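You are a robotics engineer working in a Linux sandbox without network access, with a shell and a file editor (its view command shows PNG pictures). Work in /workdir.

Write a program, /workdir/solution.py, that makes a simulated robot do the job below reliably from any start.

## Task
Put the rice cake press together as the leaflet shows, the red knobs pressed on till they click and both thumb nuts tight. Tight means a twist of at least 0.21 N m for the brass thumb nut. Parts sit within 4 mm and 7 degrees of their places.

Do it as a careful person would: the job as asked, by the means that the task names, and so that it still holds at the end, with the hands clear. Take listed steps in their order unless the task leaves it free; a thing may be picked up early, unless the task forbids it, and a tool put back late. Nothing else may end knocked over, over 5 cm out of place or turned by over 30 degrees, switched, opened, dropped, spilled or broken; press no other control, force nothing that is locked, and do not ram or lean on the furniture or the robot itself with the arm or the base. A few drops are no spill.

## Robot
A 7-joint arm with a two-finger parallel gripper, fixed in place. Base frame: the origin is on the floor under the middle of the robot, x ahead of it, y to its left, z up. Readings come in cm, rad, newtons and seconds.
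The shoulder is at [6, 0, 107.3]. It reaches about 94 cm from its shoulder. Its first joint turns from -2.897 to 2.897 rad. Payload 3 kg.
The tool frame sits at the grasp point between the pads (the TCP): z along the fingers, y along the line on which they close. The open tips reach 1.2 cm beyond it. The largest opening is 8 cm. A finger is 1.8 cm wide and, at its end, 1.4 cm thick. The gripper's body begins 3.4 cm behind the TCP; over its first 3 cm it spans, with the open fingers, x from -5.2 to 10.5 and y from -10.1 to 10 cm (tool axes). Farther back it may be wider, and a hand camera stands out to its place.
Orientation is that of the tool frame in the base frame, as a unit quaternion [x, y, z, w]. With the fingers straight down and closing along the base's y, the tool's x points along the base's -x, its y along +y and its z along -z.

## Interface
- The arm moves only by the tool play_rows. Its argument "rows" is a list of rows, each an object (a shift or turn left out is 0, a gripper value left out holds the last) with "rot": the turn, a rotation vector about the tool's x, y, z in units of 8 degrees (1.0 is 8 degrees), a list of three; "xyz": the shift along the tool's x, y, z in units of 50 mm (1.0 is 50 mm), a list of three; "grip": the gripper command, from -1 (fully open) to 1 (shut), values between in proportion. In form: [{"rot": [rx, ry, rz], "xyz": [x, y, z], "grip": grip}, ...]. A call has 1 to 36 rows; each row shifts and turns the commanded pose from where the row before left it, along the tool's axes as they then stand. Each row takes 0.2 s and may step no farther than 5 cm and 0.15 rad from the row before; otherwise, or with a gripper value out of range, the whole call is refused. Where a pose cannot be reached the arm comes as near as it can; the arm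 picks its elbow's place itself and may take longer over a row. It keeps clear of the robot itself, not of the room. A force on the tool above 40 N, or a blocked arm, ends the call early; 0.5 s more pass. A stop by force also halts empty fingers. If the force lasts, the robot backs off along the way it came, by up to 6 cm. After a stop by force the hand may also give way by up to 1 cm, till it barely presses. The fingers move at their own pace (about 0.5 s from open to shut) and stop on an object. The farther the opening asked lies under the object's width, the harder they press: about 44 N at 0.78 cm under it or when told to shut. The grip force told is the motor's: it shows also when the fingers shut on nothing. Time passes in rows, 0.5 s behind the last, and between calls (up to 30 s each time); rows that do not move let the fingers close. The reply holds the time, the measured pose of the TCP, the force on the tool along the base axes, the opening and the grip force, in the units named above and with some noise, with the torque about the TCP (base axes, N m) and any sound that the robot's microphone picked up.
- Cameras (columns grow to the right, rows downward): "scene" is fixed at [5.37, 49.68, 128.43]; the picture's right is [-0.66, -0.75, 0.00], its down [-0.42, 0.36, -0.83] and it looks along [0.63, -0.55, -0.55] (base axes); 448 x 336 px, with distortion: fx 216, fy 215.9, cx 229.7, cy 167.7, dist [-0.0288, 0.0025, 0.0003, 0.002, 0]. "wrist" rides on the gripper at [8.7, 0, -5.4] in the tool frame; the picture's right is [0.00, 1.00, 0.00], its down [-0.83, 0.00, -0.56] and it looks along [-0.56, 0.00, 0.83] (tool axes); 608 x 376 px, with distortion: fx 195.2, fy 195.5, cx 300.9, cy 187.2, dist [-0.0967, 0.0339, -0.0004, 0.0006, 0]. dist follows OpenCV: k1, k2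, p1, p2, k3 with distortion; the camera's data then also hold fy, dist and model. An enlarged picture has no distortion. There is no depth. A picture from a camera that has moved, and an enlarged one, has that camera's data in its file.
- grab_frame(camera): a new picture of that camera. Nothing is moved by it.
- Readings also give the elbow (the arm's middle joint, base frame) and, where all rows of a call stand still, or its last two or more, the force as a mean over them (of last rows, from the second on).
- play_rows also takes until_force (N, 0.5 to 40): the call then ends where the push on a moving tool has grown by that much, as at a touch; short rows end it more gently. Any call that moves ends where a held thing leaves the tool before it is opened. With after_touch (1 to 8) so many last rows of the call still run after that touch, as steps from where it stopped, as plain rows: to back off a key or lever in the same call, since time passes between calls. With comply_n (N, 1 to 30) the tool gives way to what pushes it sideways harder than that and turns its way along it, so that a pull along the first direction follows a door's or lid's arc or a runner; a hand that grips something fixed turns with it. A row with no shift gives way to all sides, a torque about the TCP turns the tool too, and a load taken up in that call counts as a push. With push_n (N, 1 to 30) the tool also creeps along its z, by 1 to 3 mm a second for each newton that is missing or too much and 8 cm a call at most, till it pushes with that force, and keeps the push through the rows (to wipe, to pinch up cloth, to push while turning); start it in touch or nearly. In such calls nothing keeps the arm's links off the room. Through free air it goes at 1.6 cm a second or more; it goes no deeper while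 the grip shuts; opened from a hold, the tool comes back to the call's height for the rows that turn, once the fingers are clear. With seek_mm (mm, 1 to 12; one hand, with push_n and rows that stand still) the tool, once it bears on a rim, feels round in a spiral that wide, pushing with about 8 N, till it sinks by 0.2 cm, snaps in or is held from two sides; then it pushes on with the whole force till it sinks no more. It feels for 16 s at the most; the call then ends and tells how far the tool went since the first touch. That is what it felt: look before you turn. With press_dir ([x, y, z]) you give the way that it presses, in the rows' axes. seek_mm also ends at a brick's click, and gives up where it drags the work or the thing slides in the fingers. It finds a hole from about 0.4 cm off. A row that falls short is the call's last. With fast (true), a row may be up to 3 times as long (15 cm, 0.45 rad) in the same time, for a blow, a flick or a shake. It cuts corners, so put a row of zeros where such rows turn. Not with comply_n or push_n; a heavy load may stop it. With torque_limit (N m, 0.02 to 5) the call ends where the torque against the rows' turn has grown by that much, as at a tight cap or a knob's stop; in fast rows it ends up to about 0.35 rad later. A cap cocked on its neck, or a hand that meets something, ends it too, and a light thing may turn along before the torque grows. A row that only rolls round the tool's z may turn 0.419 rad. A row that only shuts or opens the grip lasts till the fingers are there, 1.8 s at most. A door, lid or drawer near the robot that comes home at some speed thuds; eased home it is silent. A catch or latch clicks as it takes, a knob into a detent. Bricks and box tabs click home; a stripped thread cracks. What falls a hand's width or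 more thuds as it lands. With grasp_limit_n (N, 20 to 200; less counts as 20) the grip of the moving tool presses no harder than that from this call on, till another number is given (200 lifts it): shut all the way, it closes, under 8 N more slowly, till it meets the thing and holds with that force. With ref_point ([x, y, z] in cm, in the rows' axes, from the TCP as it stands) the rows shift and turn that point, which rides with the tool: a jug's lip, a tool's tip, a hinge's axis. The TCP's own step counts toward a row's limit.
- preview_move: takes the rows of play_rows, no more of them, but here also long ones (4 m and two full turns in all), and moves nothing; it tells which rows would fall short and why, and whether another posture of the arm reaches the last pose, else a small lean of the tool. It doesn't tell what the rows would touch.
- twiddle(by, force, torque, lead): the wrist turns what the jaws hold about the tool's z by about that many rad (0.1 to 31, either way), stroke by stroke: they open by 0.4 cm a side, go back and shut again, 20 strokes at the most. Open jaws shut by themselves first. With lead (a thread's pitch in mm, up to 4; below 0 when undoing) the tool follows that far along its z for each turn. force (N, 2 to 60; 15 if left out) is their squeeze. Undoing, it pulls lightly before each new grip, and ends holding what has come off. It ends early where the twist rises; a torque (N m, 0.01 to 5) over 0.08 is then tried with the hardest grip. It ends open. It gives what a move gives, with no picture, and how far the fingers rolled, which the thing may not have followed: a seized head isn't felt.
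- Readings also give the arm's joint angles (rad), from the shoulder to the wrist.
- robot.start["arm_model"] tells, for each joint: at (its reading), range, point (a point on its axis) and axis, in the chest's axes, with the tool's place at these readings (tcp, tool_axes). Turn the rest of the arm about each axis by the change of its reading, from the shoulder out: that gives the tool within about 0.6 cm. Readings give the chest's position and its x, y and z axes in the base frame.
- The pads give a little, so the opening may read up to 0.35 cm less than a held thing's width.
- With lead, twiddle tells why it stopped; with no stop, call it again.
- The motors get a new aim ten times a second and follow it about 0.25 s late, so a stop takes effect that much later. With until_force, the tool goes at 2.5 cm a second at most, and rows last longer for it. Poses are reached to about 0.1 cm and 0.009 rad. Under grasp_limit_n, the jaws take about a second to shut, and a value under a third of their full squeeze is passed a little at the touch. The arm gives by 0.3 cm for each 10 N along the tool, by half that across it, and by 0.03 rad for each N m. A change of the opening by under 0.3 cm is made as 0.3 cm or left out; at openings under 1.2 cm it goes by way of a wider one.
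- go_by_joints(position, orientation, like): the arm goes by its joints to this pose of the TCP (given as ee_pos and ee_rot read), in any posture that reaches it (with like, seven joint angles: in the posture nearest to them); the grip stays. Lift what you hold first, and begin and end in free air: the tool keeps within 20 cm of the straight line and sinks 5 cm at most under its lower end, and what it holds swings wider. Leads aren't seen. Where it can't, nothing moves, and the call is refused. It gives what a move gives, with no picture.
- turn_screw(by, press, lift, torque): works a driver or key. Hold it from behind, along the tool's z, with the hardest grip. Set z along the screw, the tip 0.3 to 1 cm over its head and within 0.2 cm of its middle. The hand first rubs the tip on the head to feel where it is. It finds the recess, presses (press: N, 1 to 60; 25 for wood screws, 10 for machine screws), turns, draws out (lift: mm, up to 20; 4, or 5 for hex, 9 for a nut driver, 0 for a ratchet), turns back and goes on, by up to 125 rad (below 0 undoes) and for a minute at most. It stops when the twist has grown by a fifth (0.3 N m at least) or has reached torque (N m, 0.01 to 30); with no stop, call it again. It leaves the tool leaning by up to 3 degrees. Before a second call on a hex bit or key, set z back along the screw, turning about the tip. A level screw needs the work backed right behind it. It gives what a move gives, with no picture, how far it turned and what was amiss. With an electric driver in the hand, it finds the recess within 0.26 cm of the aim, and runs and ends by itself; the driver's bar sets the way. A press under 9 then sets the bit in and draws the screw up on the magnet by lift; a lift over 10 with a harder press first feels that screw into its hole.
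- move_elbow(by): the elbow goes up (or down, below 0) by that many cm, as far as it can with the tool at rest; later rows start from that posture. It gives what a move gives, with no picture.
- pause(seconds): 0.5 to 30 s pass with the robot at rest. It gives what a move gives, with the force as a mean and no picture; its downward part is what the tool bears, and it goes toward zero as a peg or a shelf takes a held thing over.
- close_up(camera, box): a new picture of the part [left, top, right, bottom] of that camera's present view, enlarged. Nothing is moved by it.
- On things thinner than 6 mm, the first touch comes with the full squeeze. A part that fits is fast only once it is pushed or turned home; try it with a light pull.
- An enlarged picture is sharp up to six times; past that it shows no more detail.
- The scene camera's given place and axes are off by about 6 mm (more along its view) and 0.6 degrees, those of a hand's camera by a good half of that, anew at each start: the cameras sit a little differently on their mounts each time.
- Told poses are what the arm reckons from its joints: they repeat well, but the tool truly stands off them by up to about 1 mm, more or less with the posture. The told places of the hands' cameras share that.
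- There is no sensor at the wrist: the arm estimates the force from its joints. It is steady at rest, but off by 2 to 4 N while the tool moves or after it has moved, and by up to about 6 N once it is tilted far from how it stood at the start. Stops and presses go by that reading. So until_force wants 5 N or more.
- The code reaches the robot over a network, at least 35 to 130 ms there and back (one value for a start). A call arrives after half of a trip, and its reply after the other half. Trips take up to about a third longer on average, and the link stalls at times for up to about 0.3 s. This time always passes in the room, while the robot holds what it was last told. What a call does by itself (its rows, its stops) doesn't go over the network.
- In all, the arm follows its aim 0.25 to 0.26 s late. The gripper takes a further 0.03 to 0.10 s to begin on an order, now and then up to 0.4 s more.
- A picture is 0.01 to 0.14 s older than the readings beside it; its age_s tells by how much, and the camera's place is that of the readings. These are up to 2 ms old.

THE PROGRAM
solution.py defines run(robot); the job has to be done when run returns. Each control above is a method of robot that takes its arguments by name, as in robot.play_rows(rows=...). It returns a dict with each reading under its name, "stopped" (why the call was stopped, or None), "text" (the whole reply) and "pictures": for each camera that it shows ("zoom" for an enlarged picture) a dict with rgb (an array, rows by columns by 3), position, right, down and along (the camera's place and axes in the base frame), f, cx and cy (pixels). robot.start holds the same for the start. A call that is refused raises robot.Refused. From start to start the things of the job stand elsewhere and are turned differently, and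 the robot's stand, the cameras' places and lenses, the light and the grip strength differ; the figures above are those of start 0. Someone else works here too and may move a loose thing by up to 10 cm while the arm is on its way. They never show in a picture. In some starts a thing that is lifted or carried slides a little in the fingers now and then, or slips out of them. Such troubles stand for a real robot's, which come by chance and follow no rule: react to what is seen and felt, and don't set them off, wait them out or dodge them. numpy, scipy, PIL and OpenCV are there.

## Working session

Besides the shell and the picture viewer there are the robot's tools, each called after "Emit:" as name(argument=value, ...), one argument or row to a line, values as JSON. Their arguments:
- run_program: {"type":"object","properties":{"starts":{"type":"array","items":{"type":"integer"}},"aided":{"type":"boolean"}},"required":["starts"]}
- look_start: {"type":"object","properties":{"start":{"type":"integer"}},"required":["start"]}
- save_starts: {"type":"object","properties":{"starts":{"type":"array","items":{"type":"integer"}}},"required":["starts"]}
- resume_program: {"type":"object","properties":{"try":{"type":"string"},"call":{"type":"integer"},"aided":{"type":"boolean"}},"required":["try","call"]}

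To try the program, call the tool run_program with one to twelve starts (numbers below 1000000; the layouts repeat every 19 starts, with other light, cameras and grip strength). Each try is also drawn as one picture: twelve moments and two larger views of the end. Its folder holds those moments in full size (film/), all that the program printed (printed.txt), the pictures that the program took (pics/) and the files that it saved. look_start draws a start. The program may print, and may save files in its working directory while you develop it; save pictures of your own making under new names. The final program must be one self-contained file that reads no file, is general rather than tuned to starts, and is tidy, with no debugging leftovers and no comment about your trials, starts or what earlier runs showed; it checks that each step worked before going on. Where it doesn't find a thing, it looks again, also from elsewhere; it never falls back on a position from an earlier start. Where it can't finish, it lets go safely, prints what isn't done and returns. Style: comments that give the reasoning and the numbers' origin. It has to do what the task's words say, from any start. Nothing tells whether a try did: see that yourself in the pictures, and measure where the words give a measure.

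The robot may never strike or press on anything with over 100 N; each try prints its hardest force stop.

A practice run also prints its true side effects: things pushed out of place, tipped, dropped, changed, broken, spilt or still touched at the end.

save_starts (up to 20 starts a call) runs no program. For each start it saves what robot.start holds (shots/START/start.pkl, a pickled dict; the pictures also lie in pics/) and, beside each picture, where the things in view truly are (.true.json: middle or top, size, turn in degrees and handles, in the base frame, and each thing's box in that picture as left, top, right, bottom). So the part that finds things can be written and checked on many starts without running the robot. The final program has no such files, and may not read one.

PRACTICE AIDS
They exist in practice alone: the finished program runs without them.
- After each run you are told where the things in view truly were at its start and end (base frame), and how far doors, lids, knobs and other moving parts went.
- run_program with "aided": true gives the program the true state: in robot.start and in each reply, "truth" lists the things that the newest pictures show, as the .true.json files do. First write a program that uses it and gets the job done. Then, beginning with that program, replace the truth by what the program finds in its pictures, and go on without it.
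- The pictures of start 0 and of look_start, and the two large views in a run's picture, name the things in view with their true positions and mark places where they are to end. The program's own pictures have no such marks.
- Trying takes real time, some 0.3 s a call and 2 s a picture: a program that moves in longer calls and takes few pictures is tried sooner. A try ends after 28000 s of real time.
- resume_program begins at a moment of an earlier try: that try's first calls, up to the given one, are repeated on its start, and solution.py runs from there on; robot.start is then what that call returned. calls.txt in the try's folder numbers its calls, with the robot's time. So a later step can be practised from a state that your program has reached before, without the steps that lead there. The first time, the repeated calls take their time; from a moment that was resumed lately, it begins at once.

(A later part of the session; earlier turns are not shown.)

```bash
cd /workdir; cat src/50_room.py src/55_grasps.py; cat dev/lg.sh
```

```text
# ---------------------------------------------------------------- room for the hand

# Boxes round the hand in the tool frame, as two corners; the fingers are added by their opening.
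HAND = [((-2.35, -10.1, -5.5), (2.35, 10.1, -3.4)),     # the body, which widens toward the wrist
        ((-2.8, -10.2, -7.5), (2.8, 10.2, -5.5)),
        ((-3.2, -10.4, -12.6), (3.2, 10.4, -7.5)),
        ((-5.2, -1.8, -8.5), (0.0, 1.8, -3.4)),         # a plug's housing
        ((0.0, -2.1, -10.0), (11.0, 2.1, -3.9)),        # the camera on its stalk
        ((-2.5, -9.0, -19.0), (2.5, 9.0, -12.0))]       # the handle on the last link
LAST_LINK = (4.5, -10.2)                    # its radius, and where along the tool it begins
WRIST = (20.7, 8.8)                         # the wrist lies so far behind the TCP and beside the tool's axis
UPPER_ARM, FOREARM = 32.7, 39.3             # from the arm's model; the forearm's axis lies 12 degrees steeper
ARM_SPAN = (22.5, 71.5)                     # how near and how far from the shoulder the wrist can be
# The last joint allows -119 to 209 degrees between the hand's yaw and its azimuth; near those
# ends the elbow swings out.
TWIST = (-100.0, 190.0)
LEAFLET_LEAN, LEAFLET_TOP = 20.0, 100.0
CORNERS = np.array(list(itertools.product((0, 1), repeat=3)))


def twist(pose):
    return wrap(pose.yaw - azimuth(pose.place), -135.0)


def wrist_of(places, fingers):
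    """Where the wrist is for these TCP places and directions of the fingers."""
    behind = places - WRIST[0] * fingers
    inward = SHOULDER - behind
    inward = inward - (inward * fingers).sum(-1, keepdims=True) * fingers
    return behind + WRIST[1] * inward / np.linalg.norm(inward, axis=-1, keepdims=True)


def span(pose):
    return float(np.linalg.norm(wrist_of(pose.place, pose.axis(2)) - SHOULDER))


def wrist_roll(pose):
    """How far the forearm rolls for a hand that leans sideways. It is most where the hand is in line
    with the forearm, and it adds to the twist of the last joint."""
    fingers = pose.axis(2)
    reach = wrist_of(pose.place, fingers) - SHOULDER
    length, out = np.linalg.norm(reach), heading(bearing(reach))
    dip = np.arccos(np.clip((length ** 2 + FOREARM ** 2 - UPPER_ARM ** 2) / (2 * length * FOREARM), -1, 1))
    slope = np.arcsin(reach[2] / length) - dip - np.radians(12.0)
    bend, side = fingers @ (np.sin(slope) * out - np.cos(slope) * UP), fingers @ np.cross(UP, out)
    # The elbow takes up the first 5 degrees by swinging out.
    return float(np.degrees(np.arctan2(side - np.clip(side, -0.09, 0.09), max(bend, 1e-3))))


def at_ease(pose):
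    """Whether the arm holds this pose with its elbow up and no joint near its end."""
    if not ARM_SPAN[0] < span(pose) < ARM_SPAN[1]:
        return False
    roll = wrist_roll(pose)
    return abs(roll) < 35 and all(TWIST[0] < twist(pose) + share * roll < TWIST[1] for share in (0, 1))


def at_a_stretch(pose):
    """Whether the arm holds this pose at all. When it is nearly straight, it can roll about itself
    so that the hand lies in its plane; the last joint's turn is then reckoned from that plane."""
    inward = pose.inv().apply(SHOULDER)
    return at_ease(pose) or (60.0 < span(pose) < ARM_SPAN[1] + 0.3 and -110 < wrap(bearing(inward), -135.0) < 212
                             and -125 < twist(pose) < 215)


def within_reach(pose, spare=0.0):
    """The pose, drawn toward the robot as far as the arm needs."""
    for _ in range(60):
        if span(pose) <= ARM_SPAN[1] - spare:
            break
        pose = pose.shifted(-0.5 * heading(azimuth(pose.place)))
    return pose


def finger_boxes(opening):
    """A finger is 1.4 cm thick at its end and about 2.6 cm at its root."""
    return [((-x, side * opening / 2, z0), (x, side * (opening / 2 + thick), z1))
            for side in (-1, 1) for x, thick, z0, z1 in ((0.95, 1.4, -1.0, 1.2), (1.1, 2.6, -3.4, -1.0))]


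def shell(kind):
    """Points on the outside of a part, close enough that no finger fits between them."""
    if kind in TURNED:
        lows = [0.0] + [top for _, top in TURNED[kind]]
        return np.array([radius * heading(angle) + z * UP for (radius, top), low in zip(TURNED[kind], lows)
                         for z in np.linspace(top, low, int(top - low) + 1)
                         for angle in np.linspace(0, 360, max(6, int(9 * radius)), endpoint=False)])
    length, width, top, _ = SLABS[kind]
    points = [[x, y, top] for x in np.linspace(-length / 2, length / 2, int(length) + 1)
              for y in np.linspace(-width / 2, width / 2, int(width / 1.5) + 1)]
    uprights = {"base": ("post", POST_X), "holder": ("peg", (-3.0, 3.0))}.get(kind, (None, ()))
    return np.vstack([points] + [shell(uprights[0]) + [x, 0, 0] for x in uprights[1]])


SHELLS = {kind: shell(kind) for kind in [*SLABS, *TURNED]}


class Thing:
    """A part, where it was last seen."""

    def __init__(self, kind, pose, score=1.0):
        self.kind, self.pose, self.score = kind, pose, score
        self.fitted = kind == "base"

    def points(self):
        return self.pose.apply(SHELLS[self.kind])


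class Room:
    """What stands on the table. All of it rises from the table, so a hand that is clear of it at
    some pose is also clear on the way straight down to that pose."""

    def __init__(self):
        self.things = []
        self.leaflet = None                 # the pose of its foot, and its width
        self.clutter = np.zeros((0, 3))
        self.table = None

    def loose(self, kind):
        return [thing for thing in self.things if thing.kind == kind and not thing.fitted]

    def without(self, things):
        room = copy.copy(self)
        room.things = [thing for thing in self.things if thing not in things]
        return room

    def points(self):
        sets = [thing.points() for thing in self.things] + [self.clutter]
        if self.leaflet is not None:
            foot, width = self.leaflet
            slope, rise = np.tan(np.radians(LEAFLET_LEAN)), LEAFLET_TOP - TABLE
            sets += [foot.apply(np.linspace([x, 0, 0], [x, slope * rise, rise], 30)) for x in (-width / 2, width / 2)]
            sets.append(foot.apply(np.linspace([-width / 2, slope * rise, rise], [width / 2, slope * rise, rise], 42)))
        return np.vstack(sets)

    def leaflet_gap(self, points):
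        """The distance of points from the leaflet, taken as a wedge with its prop behind it."""
        if self.leaflet is None:
            return np.full(points.shape[:-1], np.inf)
        (foot, width), lean = self.leaflet, np.radians(LEAFLET_LEAN)
        x, y, z = np.moveaxis(foot.inv().apply(points), -1, 0)
        return np.max([z * np.sin(lean) - y * np.cos(lean), np.abs(x) - width / 2, z + TABLE - LEAFLET_TOP, y - 20.0], axis=0)

    def gaps(self, poses, boxes, arm=True):
        """For each pose of the tool, the least distance (up to 5 cm) of its boxes from the room.

        With `arm`, the arm's last links count too, and so does the table.
        """
        places = np.array([pose.place for pose in poses])
        turns = np.array([pose.turn.as_matrix() for pose in poses])
        boxes = np.sort(np.array(boxes, float), axis=1)
        corners = boxes[:, CORNERS, np.arange(3)].reshape(-1, 3) @ turns.transpose(0, 2, 1) + places[:, None]
        gap = np.minimum(self.leaflet_gap(corners).min(1), 5.0)
        points = self.points()
        if arm:
            gap = np.minimum(gap, corners[..., 2].min(1) - TABLE)
            # The wrist and the forearm, as balls of 6.5 cm on the way to the shoulder.
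            wrist = wrist_of(places, turns[..., 2])
            back = (SHOULDER - wrist) / np.linalg.norm(SHOULDER - wrist, axis=1, keepdims=True)
            for ball in (places - WRIST[0] * turns[..., 2], wrist, wrist + 7 * back, wrist + 14 * back):
                if len(points):
                    gap = np.minimum(gap, cKDTree(points).query(ball)[0] - 6.5)
                gap = np.minimum(gap, self.leaflet_gap(ball) - 6.5)
        low, high = corners.min((0, 1)) - 5.0, corners.max((0, 1)) + 5.0
        points = points[((points > low) & (points < high)).all(1)]
        if not len(points):
            return gap
        local = ((points - places[:, None]) @ turns).astype(np.float32).transpose(2, 0, 1).copy()
        for first, last in boxes.astype(np.float32):
            out = [np.maximum(np.maximum(first[i] - local[i], local[i] - last[i]), 0) for i in range(3)]
            gap = np.minimum(gap, np.sqrt((out[0] ** 2 + out[1] ** 2 + out[2] ** 2).min(1)))
        if arm:
            beside = np.maximum(np.hypot(local[0], local[1]) - LAST_LINK[0], 0)
            gap = np.minimum(gap, np.hypot(beside, np.maximum(local[2] - LAST_LINK[1], 0)).min(1))
        return gap

    def hides(self, place, eye):
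        """Whether the leaflet or the press stands in the line of sight from `eye` to `place`."""
        sight = np.linspace(place, eye, 80)
        press = [thing.points() for thing in self.things if thing.fitted]
        return self.leaflet_gap(sight).min() < 0 or bool(press and cKDTree(np.vstack(press)).query(sight)[0].min() < 0.9)


# ---------------------------------------------------------------- choosing how to hold a part

TILTS = (0, -8, -15, -22, -30, 8, 15)       # of the hand, in the order of liking
FAR_TILTS = (21, -38, -45, -52)             # for parts in a corner or at the end of the arm's reach


def tips_under(tilt):
    """How far the fingertips reach below the TCP: they end 1.2 cm beyond it and 0.9 cm to each side."""
    return 1.2 * np.cos(np.radians(tilt)) + 0.9 * abs(np.sin(np.radians(tilt)))


def hold_for(kind, tilt, short=0.0, higher=0.0):
    """The pose of a part in the tool frame when it is taken at this tilt, the TCP `short` of its axis."""
    return Pose([-short * np.sign(tilt), 0.0, TIPS[kind] + higher + tips_under(tilt)], hand_down(0.0, tilt)).inv()


def gape(kind):
    """How far the fingers open for a part. Bars lie close together; a tamper's disc is wider anyway."""
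    return width_of(kind) + (0.8 if kind in SLABS else 1.2)


def lowest(kind, seat):
    """A tube is let go a little over its seat, since the post would meet the palm."""
    return seat.shifted(1.6 * UP) if kind == "tube" else seat


def best_pose(room, kind, pose, hold, twisted=45.0, allowed=at_ease):
    """The tool's pose with the most room for a part so held at `pose`, and a mark that is below 0
    if it is too tight. A round part may face any way, a bar two."""
    yaws = pose.yaw + np.arange(0.0, 360.0, 180.0 if kind in SLABS else 6.0)
    tools = [tool for tool in (standing(pose.place, yaw) * hold.inv() for yaw in yaws) if allowed(tool)]
    if not tools:
        return None, -9.0
    # Beside a bar the fingers open no more than there is room for.
    boxes = finger_boxes(width_of(kind) - 0.4 if kind in SLABS else gape(kind))
    hand, fingers = room.gaps(tools, HAND), room.gaps(tools, boxes, arm=False)
    marks = np.minimum(np.minimum(hand - 0.45, 3 * (fingers - 0.15)), 1.5)
    # Among equals: an arm that is not quite stretched, and a twist near the one it has.
    liking = [0.2 * min(ARM_SPAN[1] - span(tool), 2.0) - abs(twist(tool) - twisted) / 1500 for tool in tools]
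    best = int(np.argmax(np.where(marks > 0, marks + liking, marks - 1)))
    return tools[best], float(marks[best])


def grasp_for_seat(room, thing, seat, twisted=45.0):
    """A grasp with which the part can also go to its seat, or None."""
    kind, room = thing.kind, room.without([thing])
    options = []
    for tilt in (0,) if kind in SLABS or kind == "nut" else TILTS:      # a nut is turned about the fingers' axis
        hold = hold_for(kind, tilt)
        grasp, mark = best_pose(room, kind, thing.pose, hold, twisted)
        if mark > 0 and kind not in SLABS:
            mark = min(mark, best_pose(room, kind, lowest(kind, seat), hold)[1])
        if mark > 0:
            options.append((mark - abs(tilt) / 30, grasp))
        if mark > 0.6:
            break
    return max(options, key=lambda option: option[0])[1] if options else None


def any_grasp(room, thing, twisted=45.0, bold=True):
    """A grasp that will do for moving the part on the table, or None.

    A full grip from an easy posture comes first. Failing that, and if `bold`, the arm stretches, and
    the pads take the part off their middle or higher up: a tamper by its pin, others by their upper half.
    """
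    kind, room = thing.kind, room.without([thing])
    high = {"tamper": 1.9, "ring": 0.3, "knob": 0.4, "nut": 0.3}.get(kind, 0.0)
    awkward = [(0.0, 0.0), (0.5, 0.0), (-0.5, 0.0), (0.0, high), (0.6, high), (-0.5, high), (1.1, 0.0)]
    for allowed, offsets in [(at_ease, awkward[:1]), (at_a_stretch, awkward)][:1 + bold]:
        options = []
        for tilt, (short, higher) in itertools.product((0,) if kind in SLABS else TILTS + FAR_TILTS, offsets):
            grasp, mark = best_pose(room, kind, thing.pose, hold_for(kind, tilt, short, higher), twisted, allowed)
            if mark > 0:
                ease = min(mark, 0.8) + 0.5 * min(ARM_SPAN[1] - span(grasp), 1.5)
                if ease > 1.5:
                    return grasp
                options.append((ease - abs(tilt) / 90 - abs(short) / 3 - 0.1 * (higher > 0), grasp))
        if options:
            return max(options, key=lambda option: option[0])[1]
    return None
#!/bin/bash
d=$(ls -d /workdir/runs/$1* | tail -1)
grep -v -E "travel|seen |settled|^  File|^    .*[~^]|^$" $d/log.txt | cut -c1-${2:-220}
```

Emit:
run_program(
  starts=[0,1,2,3,4,5,6,7,8,9,10,11],
)

```text
start 0: the program ran to its end; ended at 916 s after 475 calls; force stops 0; side effects: none; picture: runs/033_start0/film.png
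truly, at the start (base frame, cm): press base middle [74.3, -4.4, 81.1], turned -88.0 degrees; green mould plate middle [63.3, -2.3, 73.5], turned 90.0 degrees; yellow press bar middle [55.6, -3.2, 73.6], turned -87.0 degrees; wooden top bar middle [49.5, -6.3, 73.6], turned -93.0 degrees; steel mould ring middle [59.6, 19.5, 74.2], turned 40.0 degrees; white tamper middle [61.1, -39.2, 76.7], turned -6.0 degrees; steel mould ring middle [63.3, 28.6, 74.2], turned -111.0 degrees; white tamper middle [71.8, -28.2, 76.7], turned 154.0 degrees; steel mould ring middle [91.1, 22.9, 74.2], turned -116.0 degrees; white tamper middle [84.1, -45.0, 76.7], turned 47.0 degrees; steel mould ring middle [74.4, 40.1, 74.2], turned -28.0 degrees; white tamper middle [54.1, -35.7, 76.7], turned 32.0 degrees; guide tube middle [78.9, 28.2, 79.4], turned -93.0 degrees; guide tube middle [78.6, 22.2, 79.4], turned -93.0 degrees; red knob middle [83.9, -29.5, 73.9], turned -8.0 degrees; red knob middle [61.4, -22.4, 73.9], turned -23.0 degrees
truly, at the end (base frame, cm): press base middle [74.3, -4.4, 81.1], turned -88.0 degrees; green mould plate middle [74.3, -4.4, 74.8], turned 92.0 degrees; yellow press bar middle [55.6, -3.2, 73.6], turned -87.0 degrees; wooden top bar middle [49.5, -6.3, 73.6], turned -93.0 degrees; steel mould ring middle [74.0, 5.8, 75.5], turned 12.0 degrees; white tamper middle [74.1, -1.0, 78.0], turned 26.0 degrees; steel mould ring middle [74.1, -1.0, 75.5], turned 71.0 degrees; white tamper middle [74.3, -7.8, 78.0], turned 175.0 degrees; steel mould ring middle [74.6, -14.6, 75.5], turned 17.0 degrees; white tamper middle [74.6, -14.5, 78.0], turned -149.0 degrees; steel mould ring middle [74.3, -7.8, 75.5], turned -61.0 degrees; white tamper middle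 [74.0, 5.8, 78.0], turned 58.0 degrees; guide tube middle [74.8, -19.6, 80.5], turned -113.0 degrees; guide tube middle [73.9, 10.8, 80.5], turned -92.0 degrees; brass thumb nut middle [71.2, 23.6, 73.8], turned 84.0 degrees; brass thumb nut middle [50.7, 22.9, 73.8], turned -96.0 degrees
the ring has moved; trying again
the hand has no room at the ring; trying again
the hand has no room at the ring; trying again
the hand has no room at the ring; trying again
the hand has no room at the ring; trying again
a move was stopped: the arm fell short; trying again
no tube is to be seen; trying again
no tube is to be seen; trying again
no tube is to be seen; trying again
no tube is to be seen; trying again
no tube is to be seen; trying again
FAILED Trouble('no tube is to be seen')

start 1: the program ran to its end; ended at 1391 s after 678 calls; force stops 1, the hardest at 47 N; side effects: none; picture: runs/033_start1/film.png
truly, at the start (base frame, cm): press base middle [45.3, 45.5, 81.1], turned 137.0 degrees; green mould plate middle [37.3, 37.6, 73.5], turned -45.0 degrees; yellow press bar middle [32.5, 32.4, 73.6], turned -47.0 degrees; wooden top bar middle [28.9, 28.6, 73.6], turned -45.0 degrees; steel mould ring middle [14.4, 44.9, 74.2], turned -25.0 degrees; white tamper middle [57.4, 24.7, 76.7], turned 96.0 degrees; steel mould ring middle [13.0, 56.1, 74.2], turned 79.0 degrees; white tamper middle [55.6, 1.8, 76.7], turned -139.0 degrees; steel mould ring middle [24.4, 82.1, 74.2], turned 71.0 degrees; white tamper middle [68.6, 34.1, 76.7], turned -109.0 degrees; steel mould ring middle [21.5, 52.6, 74.2], turned 127.0 degrees; white tamper middle [72.6, 16.3, 76.7], turned 76.0 degrees; guide tube middle [24.2, 70.5, 79.4], turned -50.0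 degrees; guide tube middle [28.0, 65.9, 79.4], turned -50.0 degrees; red knob middle [61.0, 9.9, 73.9], turned 76.0 degrees; red knob middle [52.1, 10.3, 73.9], turned 103.0 degrees
truly, at the end (base frame, cm): press base middle [45.4, 45.5, 81.1], turned 137.0 degrees; green mould plate middle [45.3, 45.5, 74.8], turned -43.0 degrees; yellow press bar middle [45.3, 45.4, 79.9], turned -43.0 degrees; wooden top bar middle [45.4, 45.5, 86.4], turned -43.0 degrees; steel mould ring middle [37.9, 52.5, 75.5], turned -20.0 degrees; white tamper middle [42.8, 47.7, 78.0], turned 127.0 degrees; steel mould ring middle [47.8, 43.1, 75.5], turned 53.0 degrees; white tamper middle [37.9, 52.4, 78.0], turned 168.0 degrees; steel mould ring middle [52.7, 38.5, 75.5], turned -79.0 degrees; white tamper middle [52.7, 38.5, 78.0], turned -134.0 degrees; steel mould ring middle [42.8, 47.7, 75.5], turned 109.0 degrees; white tamper middle [47.8, 43.1, 78.0], turned 119.0 degrees; guide tube middle [56.4, 35.1, 80.5], turned -94.0 degrees; guide tube middle [34.2, 55.9, 80.5], turned -86.0 degrees; red knob middle [42.8, 47.7, 81.5], turned 110.0 degrees; red knob middle [37.9, 52.4, 81.5], turned -1.0 degrees
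the tube did not go on; trying again
a move was stopped: stopped in row 2: the force on the tool passed its limit at 47 N (the readings are from after the stop); the commanded pose is now the measured one; trying again
the top bar has moved; trying again
the top bar has moved; trying again
the top bar has moved; trying again
the top bar has moved; trying again

start 2: the program ran to its end; ended at 368 s after 192 calls; force stops 0; side effects: none; picture: runs/033_start2/film.png
truly, at the start (base frame, cm): press base middle [47.1, 35.8, 81.1], turned -42.0 degrees; green mould plate middle [38.9, 30.4, 73.5], turned -45.0 degrees; yellow press bar middle [27.3, 31.0, 73.6], turned -43.0 degrees; wooden top bar middle [28.1, 19.7, 73.6], turned -44.0 degrees; steel mould ring middle [9.3, 55.5, 74.2], turned -131.0 degrees; white tamper middle [52.9, 6.2, 76.7], turned 179.0 degrees; steel mould ring middle [20.5, 60.3, 74.2], turned 68.0 degrees; white tamper middle [73.7, 8.3, 76.7], turned -84.0 degrees; steel mould ring middle [25.4, 50.6, 74.2], turned 23.0 degrees; white tamper middle [57.1, 12.1, 76.7], turned 145.0 degrees; steel mould ring middle [15.9, 66.2, 74.2], turned -45.0 degrees; white tamper middle [58.5, -1.7, 76.7], turned -65.0 degrees; guide tube middle [33.0, 70.2, 79.4], turned -67.0 degrees; guide tube middle [35.4, 64.6, 79.4], turned -67.0 degrees; red knob middle [46.5, 9.0, 73.9], turned -71.0 degrees; red knob middle [69.9, 18.3, 73.9], turned -154.0 degrees
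truly, at the end (base frame, cm): press base middle [47.1, 35.8, 81.1], turned -42.0 degrees; green mould plate middle [47.1, 35.8, 74.8], turned -42.0 degrees; yellow press bar middle [27.3, 31.0, 73.6], turned -43.0 degrees; wooden top bar middle [28.1, 19.7, 73.6], turned -44.0 degrees; steel mould ring middle [44.7, 38.1, 75.5], turned -174.0 degrees; white tamper middle [52.9, 6.2, 76.7], turned 179.0 degrees; steel mould ring middle [22.5, 69.7, 74.2], turned 70.0 degrees; white tamper middle [73.7, 8.3, 76.7], turned -84.0 degrees; steel mould ring middle [39.6, 42.6, 75.5], turned 9.0 degrees; white tamper middle [57.1, 12.1, 76.7], turned 145.0 degrees; steel mould ring middle [17.8, 55.9, 74.2], turned -87.0 degrees; white tamper middle [58.5, -1.7, 76.7], turned -65.0 degrees; guide tube middle [33.0, 70.2, 79.4], turned -67.0 degrees; guide tube middle [35.4, 64.6, 79.4], turned -67.0 degrees; red knob middle [46.5, 9.0, 73.9], turned -71.0 degrees; red knob middle [69.9, 18.3, 73.9], turned -154.0 degrees
the ring has moved; trying again
a cup of the press is not where it was; trying again
the ring slipped out; trying again
a cup of the press is not where it was; trying again
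a move was stopped: the arm fell short; trying again
a move was stopped: the arm fell short; trying again
FAILED Trouble('a move was stopped: the arm fell short')

start 3: the program ran to its end; ended at 1286 s after 613 calls; force stops 0; side effects: none; picture: runs/033_start3/film.png
truly, at the start (base frame, cm): press base middle [70.6, 8.0, 81.1], turned -93.0 degrees; green mould plate middle [60.4, 3.0, 73.5], turned -89.0 degrees; yellow press bar middle [52.7, 9.4, 73.6], turned -94.0 degrees; wooden top bar middle [44.5, 6.9, 73.6], turned -88.0 degrees; steel mould ring middle [49.7, 32.4, 74.2], turned 19.0 degrees; white tamper middle [45.4, -14.9, 76.7], turned -135.0 degrees; steel mould ring middle [67.9, 48.9, 74.2], turned -85.0 degrees; white tamper middle [59.3, -33.1, 76.7], turned -10.0 degrees; steel mould ring middle [44.5, 48.3, 74.2], turned 48.0 degrees; white tamper middle [74.5, -28.0, 76.7], turned 173.0 degrees; steel mould ring middle [58.0, 51.9, 74.2], turned -58.0 degrees; white tamper middle [52.0, -32.4, 76.7], turned -159.0 degrees; guide tube middle [63.8, 40.7, 79.4], turned -97.0 degrees; guide tube middle [63.0, 34.8, 79.4], turned -97.0 degrees; red knob middle [79.1, 6.8, 73.9], turned 51.0 degrees; red knob middle [61.2, -17.7, 73.9], turned -168.0 degrees
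truly, at the end (base frame, cm): press base middle [70.6, 8.0, 81.1], turned -93.0 degrees; green mould plate middle [70.6, 8.0, 74.8], turned -93.0 degrees; yellow press bar middle [70.6, 8.0, 79.9], turned -93.0 degrees; wooden top bar middle [70.6, 8.0, 86.4], turned -93.0 degrees; steel mould ring middle [71.1, 18.2, 75.5], turned 35.0 degrees; white tamper middle [71.1, 18.2, 78.0], turned 151.0 degrees; steel mould ring middle [70.1, -2.2, 75.5], turned 104.0 degrees; white tamper middle [70.3, 4.6, 78.0], turned 29.0 degrees; steel mould ring middle [70.8, 11.4, 75.5], turned 9.0 degrees; white tamper middle [70.0, -2.2, 78.0], turned -159.0 degrees; steel mould ring middle [70.4, 4.6, 75.5], turned -97.0 degrees; white tamper middle [70.7, 11.3, 78.0], turned -156.0 degrees; guide tube middle [69.8, -7.2, 80.5], turned -136.0 degrees; guide tube middle [71.3, 23.2, 80.5], turned -115.0 degrees; red knob middle [70.0, -2.2, 81.5], turned 167.0 degrees; red knob middle [71.1, 18.2, 81.5], turned 81.0 degrees
the ring has moved; trying again
the tube did not go on; trying again

start 4: the program ran to its end; ended at 552 s after 307 calls; force stops 0; side effects: none; picture: runs/033_start4/film.png
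truly, at the start (base frame, cm): press base middle [47.7, 42.0, 81.1], turned -44.0 degrees; green mould plate middle [45.3, 30.1, 73.5], turned -46.0 degrees; yellow press bar middle [35.5, 28.7, 73.6], turned -44.0 degrees; wooden top bar middle [30.1, 25.7, 73.6], turned -41.0 degrees; steel mould ring middle [19.5, 70.0, 74.2], turned -69.0 degrees; white tamper middle [64.0, 13.7, 76.7], turned 87.0 degrees; steel mould ring middle [13.1, 58.7, 74.2], turned 103.0 degrees; white tamper middle [69.8, 6.7, 76.7], turned 16.0 degrees; steel mould ring middle [29.3, 45.5, 74.2], turned 19.0 degrees; white tamper middle [76.7, 18.7, 76.7], turned -152.0 degrees; steel mould ring middle [36.4, 73.1, 74.2], turned 176.0 degrees; white tamper middle [49.7, 12.7, 76.7], turned -68.0 degrees; guide tube middle [28.9, 62.9, 79.4], turned -38.0 degrees; guide tube middle [33.6, 59.2, 79.4], turned -38.0 degrees; red knob middle [69.6, 33.4, 73.9], turned 129.0 degrees; red knob middle [74.0, 11.7, 73.9], turned -69.0 degrees
truly, at the end (base frame, cm): press base middle [47.7, 42.0, 81.1], turned -44.0 degrees; green mould plate middle [47.8, 42.0, 74.8], turned -44.0 degrees; yellow press bar middle [35.5, 28.7, 73.6], turned -44.0 degrees; wooden top bar middle [30.1, 25.7, 73.6], turned -41.0 degrees; steel mould ring middle [50.3, 39.7, 75.5], turned -107.0 degrees; white tamper middle [40.6, 49.1, 78.0], turned 25.0 degrees; steel mould ring middle [45.3, 44.4, 75.5], turned 68.0 degrees; white tamper middle [45.3, 44.5, 78.0], turned 55.0 degrees; steel mould ring middle [40.6, 49.1, 75.5], turned 65.0 degrees; white tamper middle [50.3, 39.7, 78.0], turned -118.0 degrees; steel mould ring middle [55.2, 34.9, 75.5], turned 144.0 degrees; white tamper middle [59.1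, 7.2, 74.4], turned -140.0 degrees; guide tube middle [28.9, 62.9, 79.4], turned -38.0 degrees; guide tube middle [33.6, 59.2, 79.4], turned -38.0 degrees; red knob middle [69.6, 33.4, 73.9], turned 129.0 degrees; red knob middle [74.0, 11.7, 73.9], turned -69.0 degrees
the ring slipped out; trying again
the tamper slipped out; trying again
no tamper is to be seen; trying again
no tamper is to be seen; trying again
no tamper is to be seen; trying again
no tamper is to be seen; trying again
no tamper is to be seen; trying again
the tamper is not where it was; trying again
FAILED Trouble('the tamper is not where it was')

start 5: the program ran to its end; ended at 604 s after 341 calls; force stops 0; side effects: none; picture: runs/033_start5/film.png
truly, at the start (base frame, cm): press base middle [53.8, -32.8, 81.1], turned -135.0 degrees; green mould plate middle [46.0, -25.9, 73.5], turned -136.0 degrees; yellow press bar middle [38.8, -22.4, 73.6], turned -134.0 degrees; wooden top bar middle [37.5, -14.1, 73.6], turned -129.0 degrees; steel mould ring middle [74.6, 11.0, 74.2], turned 80.0 degrees; white tamper middle [16.3, -31.2, 76.7], turned 90.0 degrees; steel mould ring middle [60.0, -8.1, 74.2], turned -62.0 degrees; white tamper middle [4.1, -39.6, 76.7], turned -119.0 degrees; steel mould ring middle [91.5, -10.2, 74.2], turned 21.0 degrees; white tamper middle [14.4, -42.5, 76.7], turned -107.0 degrees; steel mould ring middle [72.5, 0.3, 74.2], turned -129.0 degrees; white tamper middle [27.4, -41.5, 76.7], turned -26.0 degrees; guide tube middle [77.1, -13.0, 79.4], turned -120.0 degrees; guide tube middle [74.1, -18.2, 79.4], turned -120.0 degrees; red knob middle [43.1, -52.5, 73.9], turned -94.0 degrees; red knob middle [24.0, -60.9, 73.9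], turned -152.0 degrees
truly, at the end (base frame, cm): press base middle [53.8, -32.8, 81.1], turned -135.0 degrees; green mould plate middle [53.8, -32.8, 74.8], turned -135.0 degrees; yellow press bar middle [38.8, -22.4, 73.6], turned -134.0 degrees; wooden top bar middle [37.5, -14.1, 73.6], turned -129.0 degrees; steel mould ring middle [51.4, -35.2, 75.5], turned 11.0 degrees; white tamper middle [37.8, -43.6, 74.4], turned 138.0 degrees; steel mould ring middle [61.0, -25.6, 75.5], turned -47.0 degrees; white tamper middle [61.1, -25.5, 78.0], turned -152.0 degrees; steel mould ring middle [46.7, -39.9, 75.5], turned -138.0 degrees; white tamper middle [56.2, -30.2, 78.0], turned -63.0 degrees; steel mould ring middle [56.2, -30.3, 75.5], turned -156.0 degrees; white tamper middle [51.3, -35.2, 78.0], turned 77.0 degrees; guide tube middle [77.1, -13.0, 79.4], turned -120.0 degrees; guide tube middle [74.1, -18.2, 79.4], turned -120.0 degrees; red knob middle [43.1, -52.5, 73.9], turned -94.0 degrees; red knob middle [24.0, -60.9, 73.9], turned -152.0 degrees
the ring slipped out; trying again
the ring slipped out; trying again
the tamper slipped out; trying again
the tamper is not where it was; trying again
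no tamper is to be seen; trying again
no tamper is to be seen; trying again
no tamper is to be seen; trying again
no tamper is to be seen; trying again
no tamper is to be seen; trying again
no tamper is to be seen; trying again
FAILED Trouble('no tamper is to be seen')

start 6: the program ran to its end; ended at 621 s after 379 calls; force stops 1, the hardest at 40 N; side effects: none; picture: runs/033_start6/film.png
truly, at the start (base frame, cm): press base middle [50.9, 48.2, 81.1], turned -49.0 degrees; green mould plate middle [44.6, 38.5, 73.5], turned -45.0 degrees; yellow press bar middle [41.5, 31.5, 73.6], turned -42.0 degrees; wooden top bar middle [35.3, 29.4, 73.6], turned -46.0 degrees; steel mould ring middle [11.8, 57.6, 74.2], turned 66.0 degrees; white tamper middle [54.8, 12.8, 76.7], turned -50.0 degrees; steel mould ring middle [18.6, 44.0, 74.2], turned 179.0 degrees; white tamper middle [70.5, 5.3, 76.7], turned 43.0 degrees; steel mould ring middle [31.2, 64.9, 74.2], turned -27.0 degrees; white tamper middle [59.3, 5.2, 76.7], turned -65.0 degrees; steel mould ring middle [24.1, 59.6, 74.2], turned 24.0 degrees; white tamper middle [70.5, 27.1, 76.7], turned 135.0 degrees; guide tube middle [34.7, 76.7, 79.4], turned -36.0 degrees; guide tube middle [39.5, 73.1, 79.4], turned -36.0 degrees; red knob middle [64.7, 47.2, 73.9], turned -108.0 degrees; red knob middle [65.4, 23.1, 73.9], turned -110.0 degrees
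truly, at the end (base frame, cm): press base middle [50.7, 45.9, 81.1], turned -52.0 degrees; green mould plate middle [50.7, 45.9, 74.8], turned -52.0 degrees; yellow press bar middle [50.4, 23.9, 79.3], turned 46.0 degrees; wooden top bar middle [37.0, 30.8, 73.6], turned -54.0 degrees; steel mould ring middle [48.5, 48.5, 75.5], turned 26.0 degrees; white tamper middle [44.4, 53.9, 78.0], turned -23.0 degrees; steel mould ring middle [44.3, 53.9, 75.5], turned -155.0 degrees; white tamper middle [52.7, 43.2, 78.0], turned 85.0 degrees; white tamper middle [48.4, 48.5, 78.0], turned -28.0 degrees; steel mould ring middle [52.8, 43.2, 75.5], turned -10.0 degrees; guide tube middle [60.2, 34.0, 80.6], turned -67.0 degrees; guide tube middle [41.3, 57.8, 80.5], turned -47.0 degrees; red knob middle [71.3, 35.8, 73.9], turned -114.0 degrees; red knob middle [65.4, 23.1, 73.9], turned -110.0 degrees; red knob middle [85.1, 34.3, 73.9], turned 102.0 degrees; red knob middle [83.3, 25.4, 73.9], turned 44.0 degrees
a move was stopped: the arm fell short; trying again
the press bar slipped out; trying again
no press bar is to be seen; trying again
no press bar is to be seen; trying again
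no press bar is to be seen; trying again
no press bar is to be seen; trying again
FAILED Trouble('no press bar is to be seen')

start 7: the program ran to its end; ended at 1430 s after 642 calls; force stops 0; side effects: none; picture: runs/033_start7/film.png
truly, at the start (base frame, cm): press base middle [31.1, 52.3, 81.1], turned -47.0 degrees; green mould plate middle [23.4, 45.6, 73.5], turned -43.0 degrees; yellow press bar middle [19.4, 38.0, 73.6], turned -46.0 degrees; wooden top bar middle [17.3, 31.2, 73.6], turned -44.0 degrees; steel mould ring middle [2.6, 53.9, 74.2], turned 104.0 degrees; white tamper middle [49.0, 34.9, 76.7], turned -72.0 degrees; steel mould ring middle [-15.1, 68.3, 74.2], turned -98.0 degrees; white tamper middle [55.3, 19.4, 76.7], turned -53.0 degrees; steel mould ring middle [9.1, 70.1, 74.2], turned -166.0 degrees; white tamper middle [38.3, 16.3, 76.7], turned 144.0 degrees; steel mould ring middle [-2.6, 82.3, 74.2], turned 54.0 degrees; white tamper middle [46.5, 8.4, 76.7], turned -67.0 degrees; guide tube middle [13.4, 83.6, 79.4], turned -73.0 degrees; guide tube middle [15.2, 77.9, 79.4], turned -73.0 degrees; red knob middle [46.1, 25.9, 73.9], turned 64.0 degrees; red knob middle [39.2, 29.7, 73.9], turned 122.0 degrees
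truly, at the end (base frame, cm): press base middle [31.1, 52.3, 81.1], turned -47.0 degrees; green mould plate middle [31.0, 52.3, 74.8], turned -47.0 degrees; yellow press bar middle [31.0, 52.4, 79.9], turned -47.0 degrees; wooden top bar middle [31.1, 52.2, 86.4], turned -47.0 degrees; white tamper middle [37.8, 44.8, 78.0], turned -77.0 degrees; steel mould ring middle [33.3, 49.8, 75.5], turned -142.0 degrees; white tamper middle [33.4, 49.9, 78.0], turned -3.0 degrees; steel mould ring middle [28.7, 54.9, 75.5], turned 177.0 degrees; steel mould ring middle [37.9, 44.8, 75.5], turned 120.0 degrees; white tamper middle [28.8, 55.0, 78.0], turned -12.0 degrees; guide tube middle [41.4, 41.2, 80.5], turned -115.0 degrees; red knob middle [28.8, 55.0, 81.5], turned 101.0 degrees; red knob middle [37.8, 44.8, 81.5], turned -161.0 degrees; red knob middle [33.4, 49.9, 81.5], turned 88.0 degrees; brass thumb nut middle [20.7, 63.4, 87.8], turned 136.0 degrees; brass thumb nut middle [41.4, 41.2, 87.8], turned -35.0 degrees
the ring sticks on its way down; trying again
the hand cannot get at any nut; trying again
the hand has no room at the nut; trying again
the hand has no room at the nut; trying again

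start 8: the program ran to its end; ended at 1272 s after 593 calls; force stops 0; side effects: none; picture: runs/033_start8/film.png
truly, at the start (base frame, cm): press base middle [67.9, 31.4, 81.1], turned -45.0 degrees; green mould plate middle [41.6, 42.8, 73.5], turned 134.0 degrees; yellow press bar middle [37.5, 35.0, 73.6], turned -42.0 degrees; wooden top bar middle [32.1, 31.7, 73.6], turned -44.0 degrees; steel mould ring middle [11.8, 69.6, 74.2], turned -167.0 degrees; white tamper middle [52.9, 20.7, 76.7], turned -37.0 degrees; steel mould ring middle [18.9, 64.3, 74.2], turned 179.0 degrees; white tamper middle [66.4, 15.8, 76.7], turned -29.0 degrees; steel mould ring middle [25.6, 56.6, 74.2], turned -132.0 degrees; white tamper middle [58.4, 7.8, 76.7], turned -66.0 degrees; steel mould ring middle [33.0, 76.3, 74.2], turned 163.0 degrees; white tamper middle [74.1, 12.6, 76.7], turned 30.0 degrees; guide tube middle [27.6, 69.9, 79.4], turned -51.0 degrees; guide tube middle [31.3, 65.2, 79.4], turned -51.0 degrees; red knob middle [74.8, 39.3, 73.9], turned 88.0 degrees; red knob middle [79.1, 41.8, 73.9], turned 15.0 degrees
truly, at the end (base frame, cm): press base middle [67.8, 31.4, 81.1], turned -46.0 degrees; green mould plate middle [67.8, 31.4, 74.8], turned 134.0 degrees; yellow press bar middle [67.8, 31.5, 79.9], turned -46.0 degrees; wooden top bar middle [67.9, 31.3, 86.4], turned -46.0 degrees; steel mould ring middle [70.2, 29.0, 75.5], turned 136.0 degrees; white tamper middle [60.7, 38.6, 78.0], turned 139.0 degrees; steel mould ring middle [65.5, 33.9, 75.5], turned 127.0 degrees; white tamper middle [70.1, 29.0, 78.0], turned -15.0 degrees; steel mould ring middle [60.7, 38.7, 75.5], turned -160.0 degrees; white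 tamper middle [65.5, 33.9, 78.0], turned -52.0 degrees; steel mould ring middle [74.8, 24.2, 75.5], turned 81.0 degrees; white tamper middle [74.8, 24.2, 78.0], turned 92.0 degrees; guide tube middle [78.4, 20.5, 80.5], turned -114.0 degrees; guide tube middle [57.2, 42.3, 80.5], turned -90.0 degrees; red knob middle [70.1, 29.0, 81.5], turned 7.0 degrees; red knob middle [74.8, 24.2, 81.5], turned -42.0 degrees
a post of the press is not where it was; trying again
the tube did not go on; trying again

start 9: the program ran to its end; ended at 707 s after 420 calls; force stops 1, the hardest at 40 N; side effects: none; picture: runs/033_start9/film.png
truly, at the start (base frame, cm): press base middle [53.6, 53.5, 81.1], turned -45.0 degrees; green mould plate middle [49.7, 43.3, 73.5], turned -47.0 degrees; yellow press bar middle [43.8, 37.8, 73.6], turned -41.0 degrees; wooden top bar middle [38.6, 31.6, 73.6], turned -45.0 degrees; steel mould ring middle [16.7, 75.5, 74.2], turned 118.0 degrees; white tamper middle [67.0, 27.9, 76.7], turned -89.0 degrees; steel mould ring middle [18.0, 64.0, 74.2], turned 146.0 degrees; white tamper middle [59.8, 16.2, 76.7], turned 24.0 degrees; steel mould ring middle [35.1, 59.1, 74.2], turned 116.0 degrees; white tamper middle [74.6, 31.8, 76.7], turned -117.0 degrees; steel mould ring middle [24.1, 52.4, 74.2], turned -34.0 degrees; white tamper middle [81.0, 45.7, 76.7], turned 2.0 degrees; guide tube middle [32.2, 80.7, 79.4], turned -23.0 degrees; guide tube middle [37.8, 78.3, 79.4], turned -23.0 degrees; red knob middle [55.6, 62.9, 73.9], turned -152.0 degrees; red knob middle [70.1, 20.7, 73.9], turned 150.0 degrees
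truly, at the end (base frame, cm): press base middle [53.6, 53.5, 81.1], turned -45.0 degrees; green mould plate middle [53.6, 53.4, 74.8], turned -45.0 degrees; yellow press bar middle [79.7, 42.8, 74.9], turned 180.0 degrees; wooden top bar middle [38.6, 31.6, 73.6], turned -45.0 degrees; steel mould ring middle [60.8, 46.2, 75.5], turned 114.0 degrees; white tamper middle [51.0, 55.7, 78.0], turned -57.0 degrees; steel mould ring middle [51.1, 55.8, 75.5], turned -96.0 degrees; white tamper middle [46.2, 60.5, 78.0], turned 49.0 degrees; steel mould ring middle [55.9, 51.0, 75.5], turned 88.0 degrees; white tamper middle [55.9, 50.9, 78.0], turned -96.0 degrees; steel mould ring middle [46.3, 60.6, 75.5], turned -14.0 degrees; white tamper middle [60.7, 46.1, 78.0], turned 128.0 degrees; guide tube middle [64.4, 42.8, 80.5], turned 105.0 degrees; guide tube middle [42.8, 64.2, 80.5], turned -46.0 degrees; red knob middle [70.1, 20.7, 73.9], turned 150.0 degrees; red knob middle [76.2, 24.7, 73.9], turned 39.0 degrees
a move was stopped: the arm fell short; trying again
a move was stopped: stopped in row 15: the force on the tool passed its limit at 40 N (the readings are from after the stop); the commanded pose is now the measured one; trying again
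a move was stopped: the arm fell short; trying again
the press bar slipped out; trying again
no press bar is to be seen; trying again
no press bar is to be seen; trying again
FAILED Trouble('no press bar is to be seen')

start 10: the program ran to its end; ended at 1260 s after 627 calls; force stops 0; side effects: none; picture: runs/033_start10/film.png
truly, at the start (base frame, cm): press base middle [36.2, 48.3, 81.1], turned -40.0 degrees; green mould plate middle [27.5, 41.2, 73.5], turned -44.0 degrees; yellow press bar middle [26.2, 33.3, 73.6], turned -45.0 degrees; wooden top bar middle [19.2, 30.2, 73.6], turned -44.0 degrees; steel mould ring middle [6.1, 50.7, 74.2], turned 101.0 degrees; white tamper middle [33.9, 15.0, 76.7], turned -39.0 degrees; steel mould ring middle [19.3, 82.3, 74.2], turned 46.0 degrees; white tamper middle [53.6, 18.2, 76.7], turned -17.0 degrees; steel mould ring middle [-1.4, 68.1, 74.2], turned 106.0 degrees; white tamper middle [45.6, 5.2, 76.7], turned 0.0 degrees; steel mould ring middle [3.9, 73.7, 74.2], turned -59.0 degrees; white tamper middle [52.0, 26.5, 76.7], turned -126.0 degrees; guide tube middle [13.0, 70.6, 79.4], turned -56.0 degrees; guide tube middle [16.4, 65.7, 79.4], turned -56.0 degrees; red knob middle [61.2, 42.2, 73.9], turned 79.0 degrees; red knob middle [40.9, 17.1, 73.9], turned 5.0 degrees
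truly, at the end (base frame, cm): press base middle [36.2, 48.3, 81.1], turned -40.0 degrees; green mould plate middle [36.2, 48.4, 74.8], turned -41.0 degrees; yellow press bar middle [36.2, 48.4, 79.9], turned -41.0 degrees; wooden top bar middle [36.2, 48.3, 86.4], turned -40.0 degrees; steel mould ring middle [43.9, 41.7, 75.5], turned -91.0 degrees; white tamper middle [38.7, 46.1, 78.0], turned 25.0 degrees; steel mould ring middle [33.5, 50.6, 75.5], turned 83.0 degrees; white tamper middle [33.5, 50.7, 78.0], turned 55.0 degrees; steel mould ring middle [38.7, 46.1, 75.5], turned -95.0 degrees; white tamper middle [43.8, 41.6, 78.0], turned -101.0 degrees; guide tube middle [47.7, 38.5, 80.5], turned -86.0 degrees; red knob middle [38.7, 46.1, 81.5], turned 81.0 degrees; red knob middle [33.5, 50.7, 81.5], turned 34.0 degrees; red knob middle [43.8, 41.6, 81.5], turned -57.0 degrees; brass thumb nut middle [24.7, 58.2, 87.8], turned 53.0 degrees; brass thumb nut middle [47.8, 38.4, 87.8], turned -156.0 degrees
the knob has moved; trying again
a move was stopped: the arm fell short; trying again

start 11: the program ran to its end; ended at 196 s after 107 calls; force stops 0; side effects: none; picture: runs/033_start11/film.png
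truly, at the start (base frame, cm): press base middle [51.2, 59.8, 81.1], turned -39.0 degrees; green mould plate middle [45.5, 46.1, 73.5], turned 143.0 degrees; yellow press bar middle [36.6, 41.9, 73.6], turned -45.0 degrees; wooden top bar middle [33.3, 38.2, 73.6], turned -45.0 degrees; steel mould ring middle [5.1, 64.6, 74.2], turned -8.0 degrees; white tamper middle [60.2, 30.7, 76.7], turned -43.0 degrees; steel mould ring middle [28.4, 83.8, 74.2], turned 89.0 degrees; white tamper middle [52.6, 18.3, 76.7], turned -140.0 degrees; steel mould ring middle [21.2, 61.1, 74.2], turned -158.0 degrees; white tamper middle [75.3, 25.1, 76.7], turned 41.0 degrees; steel mould ring middle [14.0, 76.8, 74.2], turned -37.0 degrees; white tamper middle [60.2, 15.3, 76.7], turned 117.0 degrees; guide tube middle [24.9, 74.4, 79.4], turned -67.0 degrees; guide tube middle [27.2, 68.9, 79.4], turned -67.0 degrees; red knob middle [65.4, 40.9, 73.9], turned -69.0 degrees; red knob middle [69.8, 28.8, 73.9], turned 2.0 degrees
truly, at the end (base frame, cm): press base middle [50.8, 59.7, 81.1], turned -39.0 degrees; green mould plate middle [50.8, 59.8, 83.3], turned 141.0 degrees; yellow press bar middle [36.6, 41.9, 73.6], turned -45.0 degrees; wooden top bar middle [33.3, 38.2, 73.6], turned -45.0 degrees; steel mould ring middle [5.1, 64.6, 74.2], turned -8.0 degrees; white tamper middle [60.2, 30.7, 76.7], turned -43.0 degrees; steel mould ring middle [28.4, 83.8, 74.2], turned 89.0 degrees; white tamper middle [52.6, 18.3, 76.7], turned -140.0 degrees; steel mould ring middle [21.2, 61.1, 74.2], turned -158.0 degrees; white tamper middle [75.3, 25.1, 76.7], turned 41.0 degrees; steel mould ring middle [14.0, 76.8, 74.2], turned -37.0 degrees; white tamper middle [60.2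, 15.3, 76.7], turned 117.0 degrees; guide tube middle [24.9, 74.4, 79.4], turned -67.0 degrees; guide tube middle [27.2, 68.9, 79.4], turned -67.0 degrees; red knob middle [65.4, 40.9, 73.9], turned -69.0 degrees; red knob middle [69.8, 28.8, 73.9], turned 2.0 degrees
the plate sticks on its way down; trying again
the plate slipped out; trying again
no plate is to be seen; trying again
no plate is to be seen; trying again
no plate is to be seen; trying again
no plate is to be seen; trying again
FAILED Trouble('no plate is to be seen')
```

```bash
cd /workdir; for s in 4 5; do echo "=== $s"; grep -n -B7 -A3 "slipped out" runs/033_start$s/log.txt | grep -v -E "seen |settled" | cut -c1-230 | head -60; done
```

```text
=== 4
96-  74   134 last look [-0.05 -0.04  0.  ] 0.78
99-  77   139 gripped ring 4.71 33.4
100-  78   139 hold ring [ 0.15 -0.03 -0.08] -0.7 0.78 4.71
101-  79   140 travel [45.73 51.57 87.98] 35 floor 93.4
102-  80   141    ! stopped in row 4: the held thing left the tool; the commanded pose is  [13.0, 58.67, 85.38] [-0.6, 1.0, 1.1] 0.0 {}
103:  80   141 TROUBLE the ring slipped out [13.   58.67 85.38] 0.0
104-  82   144 travel [  9.96  63.66 106.83] 47 floor 87.4
105-  84   146 travel [ 25.11  47.71 106.83] 65 floor 106.8
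106-  86   149 travel [ 40.27  31.76 106.83] 91 floor 106.8
--
201- 159   276 last look [ 0.05 -0.02  0.  ] 0.85
204- 164   284 gripped tamper 1.68 33.2
205- 165   284 hold tamper [ 0.02 -0.04 -0.04] 1.5 0.76 1.68
206- 166   285 travel [47.03 49.45 84.52] -47 floor 89.8
207- 167   286    ! stopped in row 5: the held thing left the tool; the commanded pose is  [49.65, 12.73, 89.67] [-1.2, -0.1, -0.7] 0.0 {}
208: 167   286 TROUBLE the tamper slipped out [49.65 12.73 89.67] 0.0
209- 169   289 travel [ 71.08  19.66 106.83] 117 floor 91.7
210- 171   295 travel [ 55.93  35.61 106.83] 98 floor 106.8
211- 173   298 travel [ 40.77  51.56 106.83] 78 floor 106.8
=== 5
120-  99   165 last look [0.01 0.03 0.  ] 0.93
123- 101   168 gripped ring 4.73 24.9
124- 102   168 hold ring [ 0.19 -0.01 -0.08] -1.5 0.93 4.73
125- 103   169 travel [ 46.36 -40.44  93.17] -90 floor 93.3
126- 104   172    ! stopped in row 12: the held thing left the tool; the commanded pose is [74.38, 6.83, 93.33] [-0.4, -0.2, -0.7] 0.0 {'heard': 'thud'}
127: 104   172 TROUBLE the ring slipped out [74.38  6.83 93.33] 0.0
128- 106   175 travel [ 72.47   8.96 106.93] 37 floor 95.4
129- 108   178 travel [ 63.24  -5.61 106.93] 50 floor 106.9
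130- 110   181 travel [ 47.56 -21.04 106.93] 71 floor 106.8
--
150- 120   206 last look [ 0.03 -0.01  0.  ] 0.97
153- 122   210 gripped ring 4.69 25.1
154- 123   210 hold ring [ 0.22 -0.   -0.09] -1.7 0.84 4.69
155- 124   211 travel [ 51.58 -27.44  82.22] 118 floor 93.4
156- 125   214    ! stopped in row 13: the held thing left the tool; the commanded pose is [68.75, -7.48, 93.42] [-1.7, 0.1, 0.8] 0.0 {'heard': 'thud'}
157: 125   214 TROUBLE the ring slipped out [68.75 -7.48 93.42] 0.0
158- 127   217 travel [ 72.85   6.97 106.93] 39 floor 95.4
159- 129   220 travel [ 74.56  -5.13 106.93] 49 floor 106.9
160- 131   222 travel [ 67.36 -21.2  106.93] 64 floor 106.9
--
229- 186   320 last look [-0.02 -0.02  0.  ] 0.85
232- 190   327 gripped tamper 1.67 25.1
233- 191   327 hold tamper [-0.11 -0.   -0.01] 1.4 0.78 1.67
234- 192   328 travel [ 61.52 -32.36  84.62] -57 floor 89.8
235- 193   331    ! stopped in row 12: the held thing left the tool; the commanded pose is [32.22, -37.27, 89.68] [0.2, -1.3, -0.1] 0.0 {'heard': 'thud'}
236: 193   331 TROUBLE the tamper slipped out [ 32.22 -37.27  89.68] 0.0
237- 195   334 travel [ 26.1  -51.99 106.93] 113 floor 91.7
238- 197   338 travel [ 41.78 -36.55 106.93] 90 floor 106.9
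239- 199   341 travel [ 57.46 -21.12 106.93] 67 floor 106.9
```

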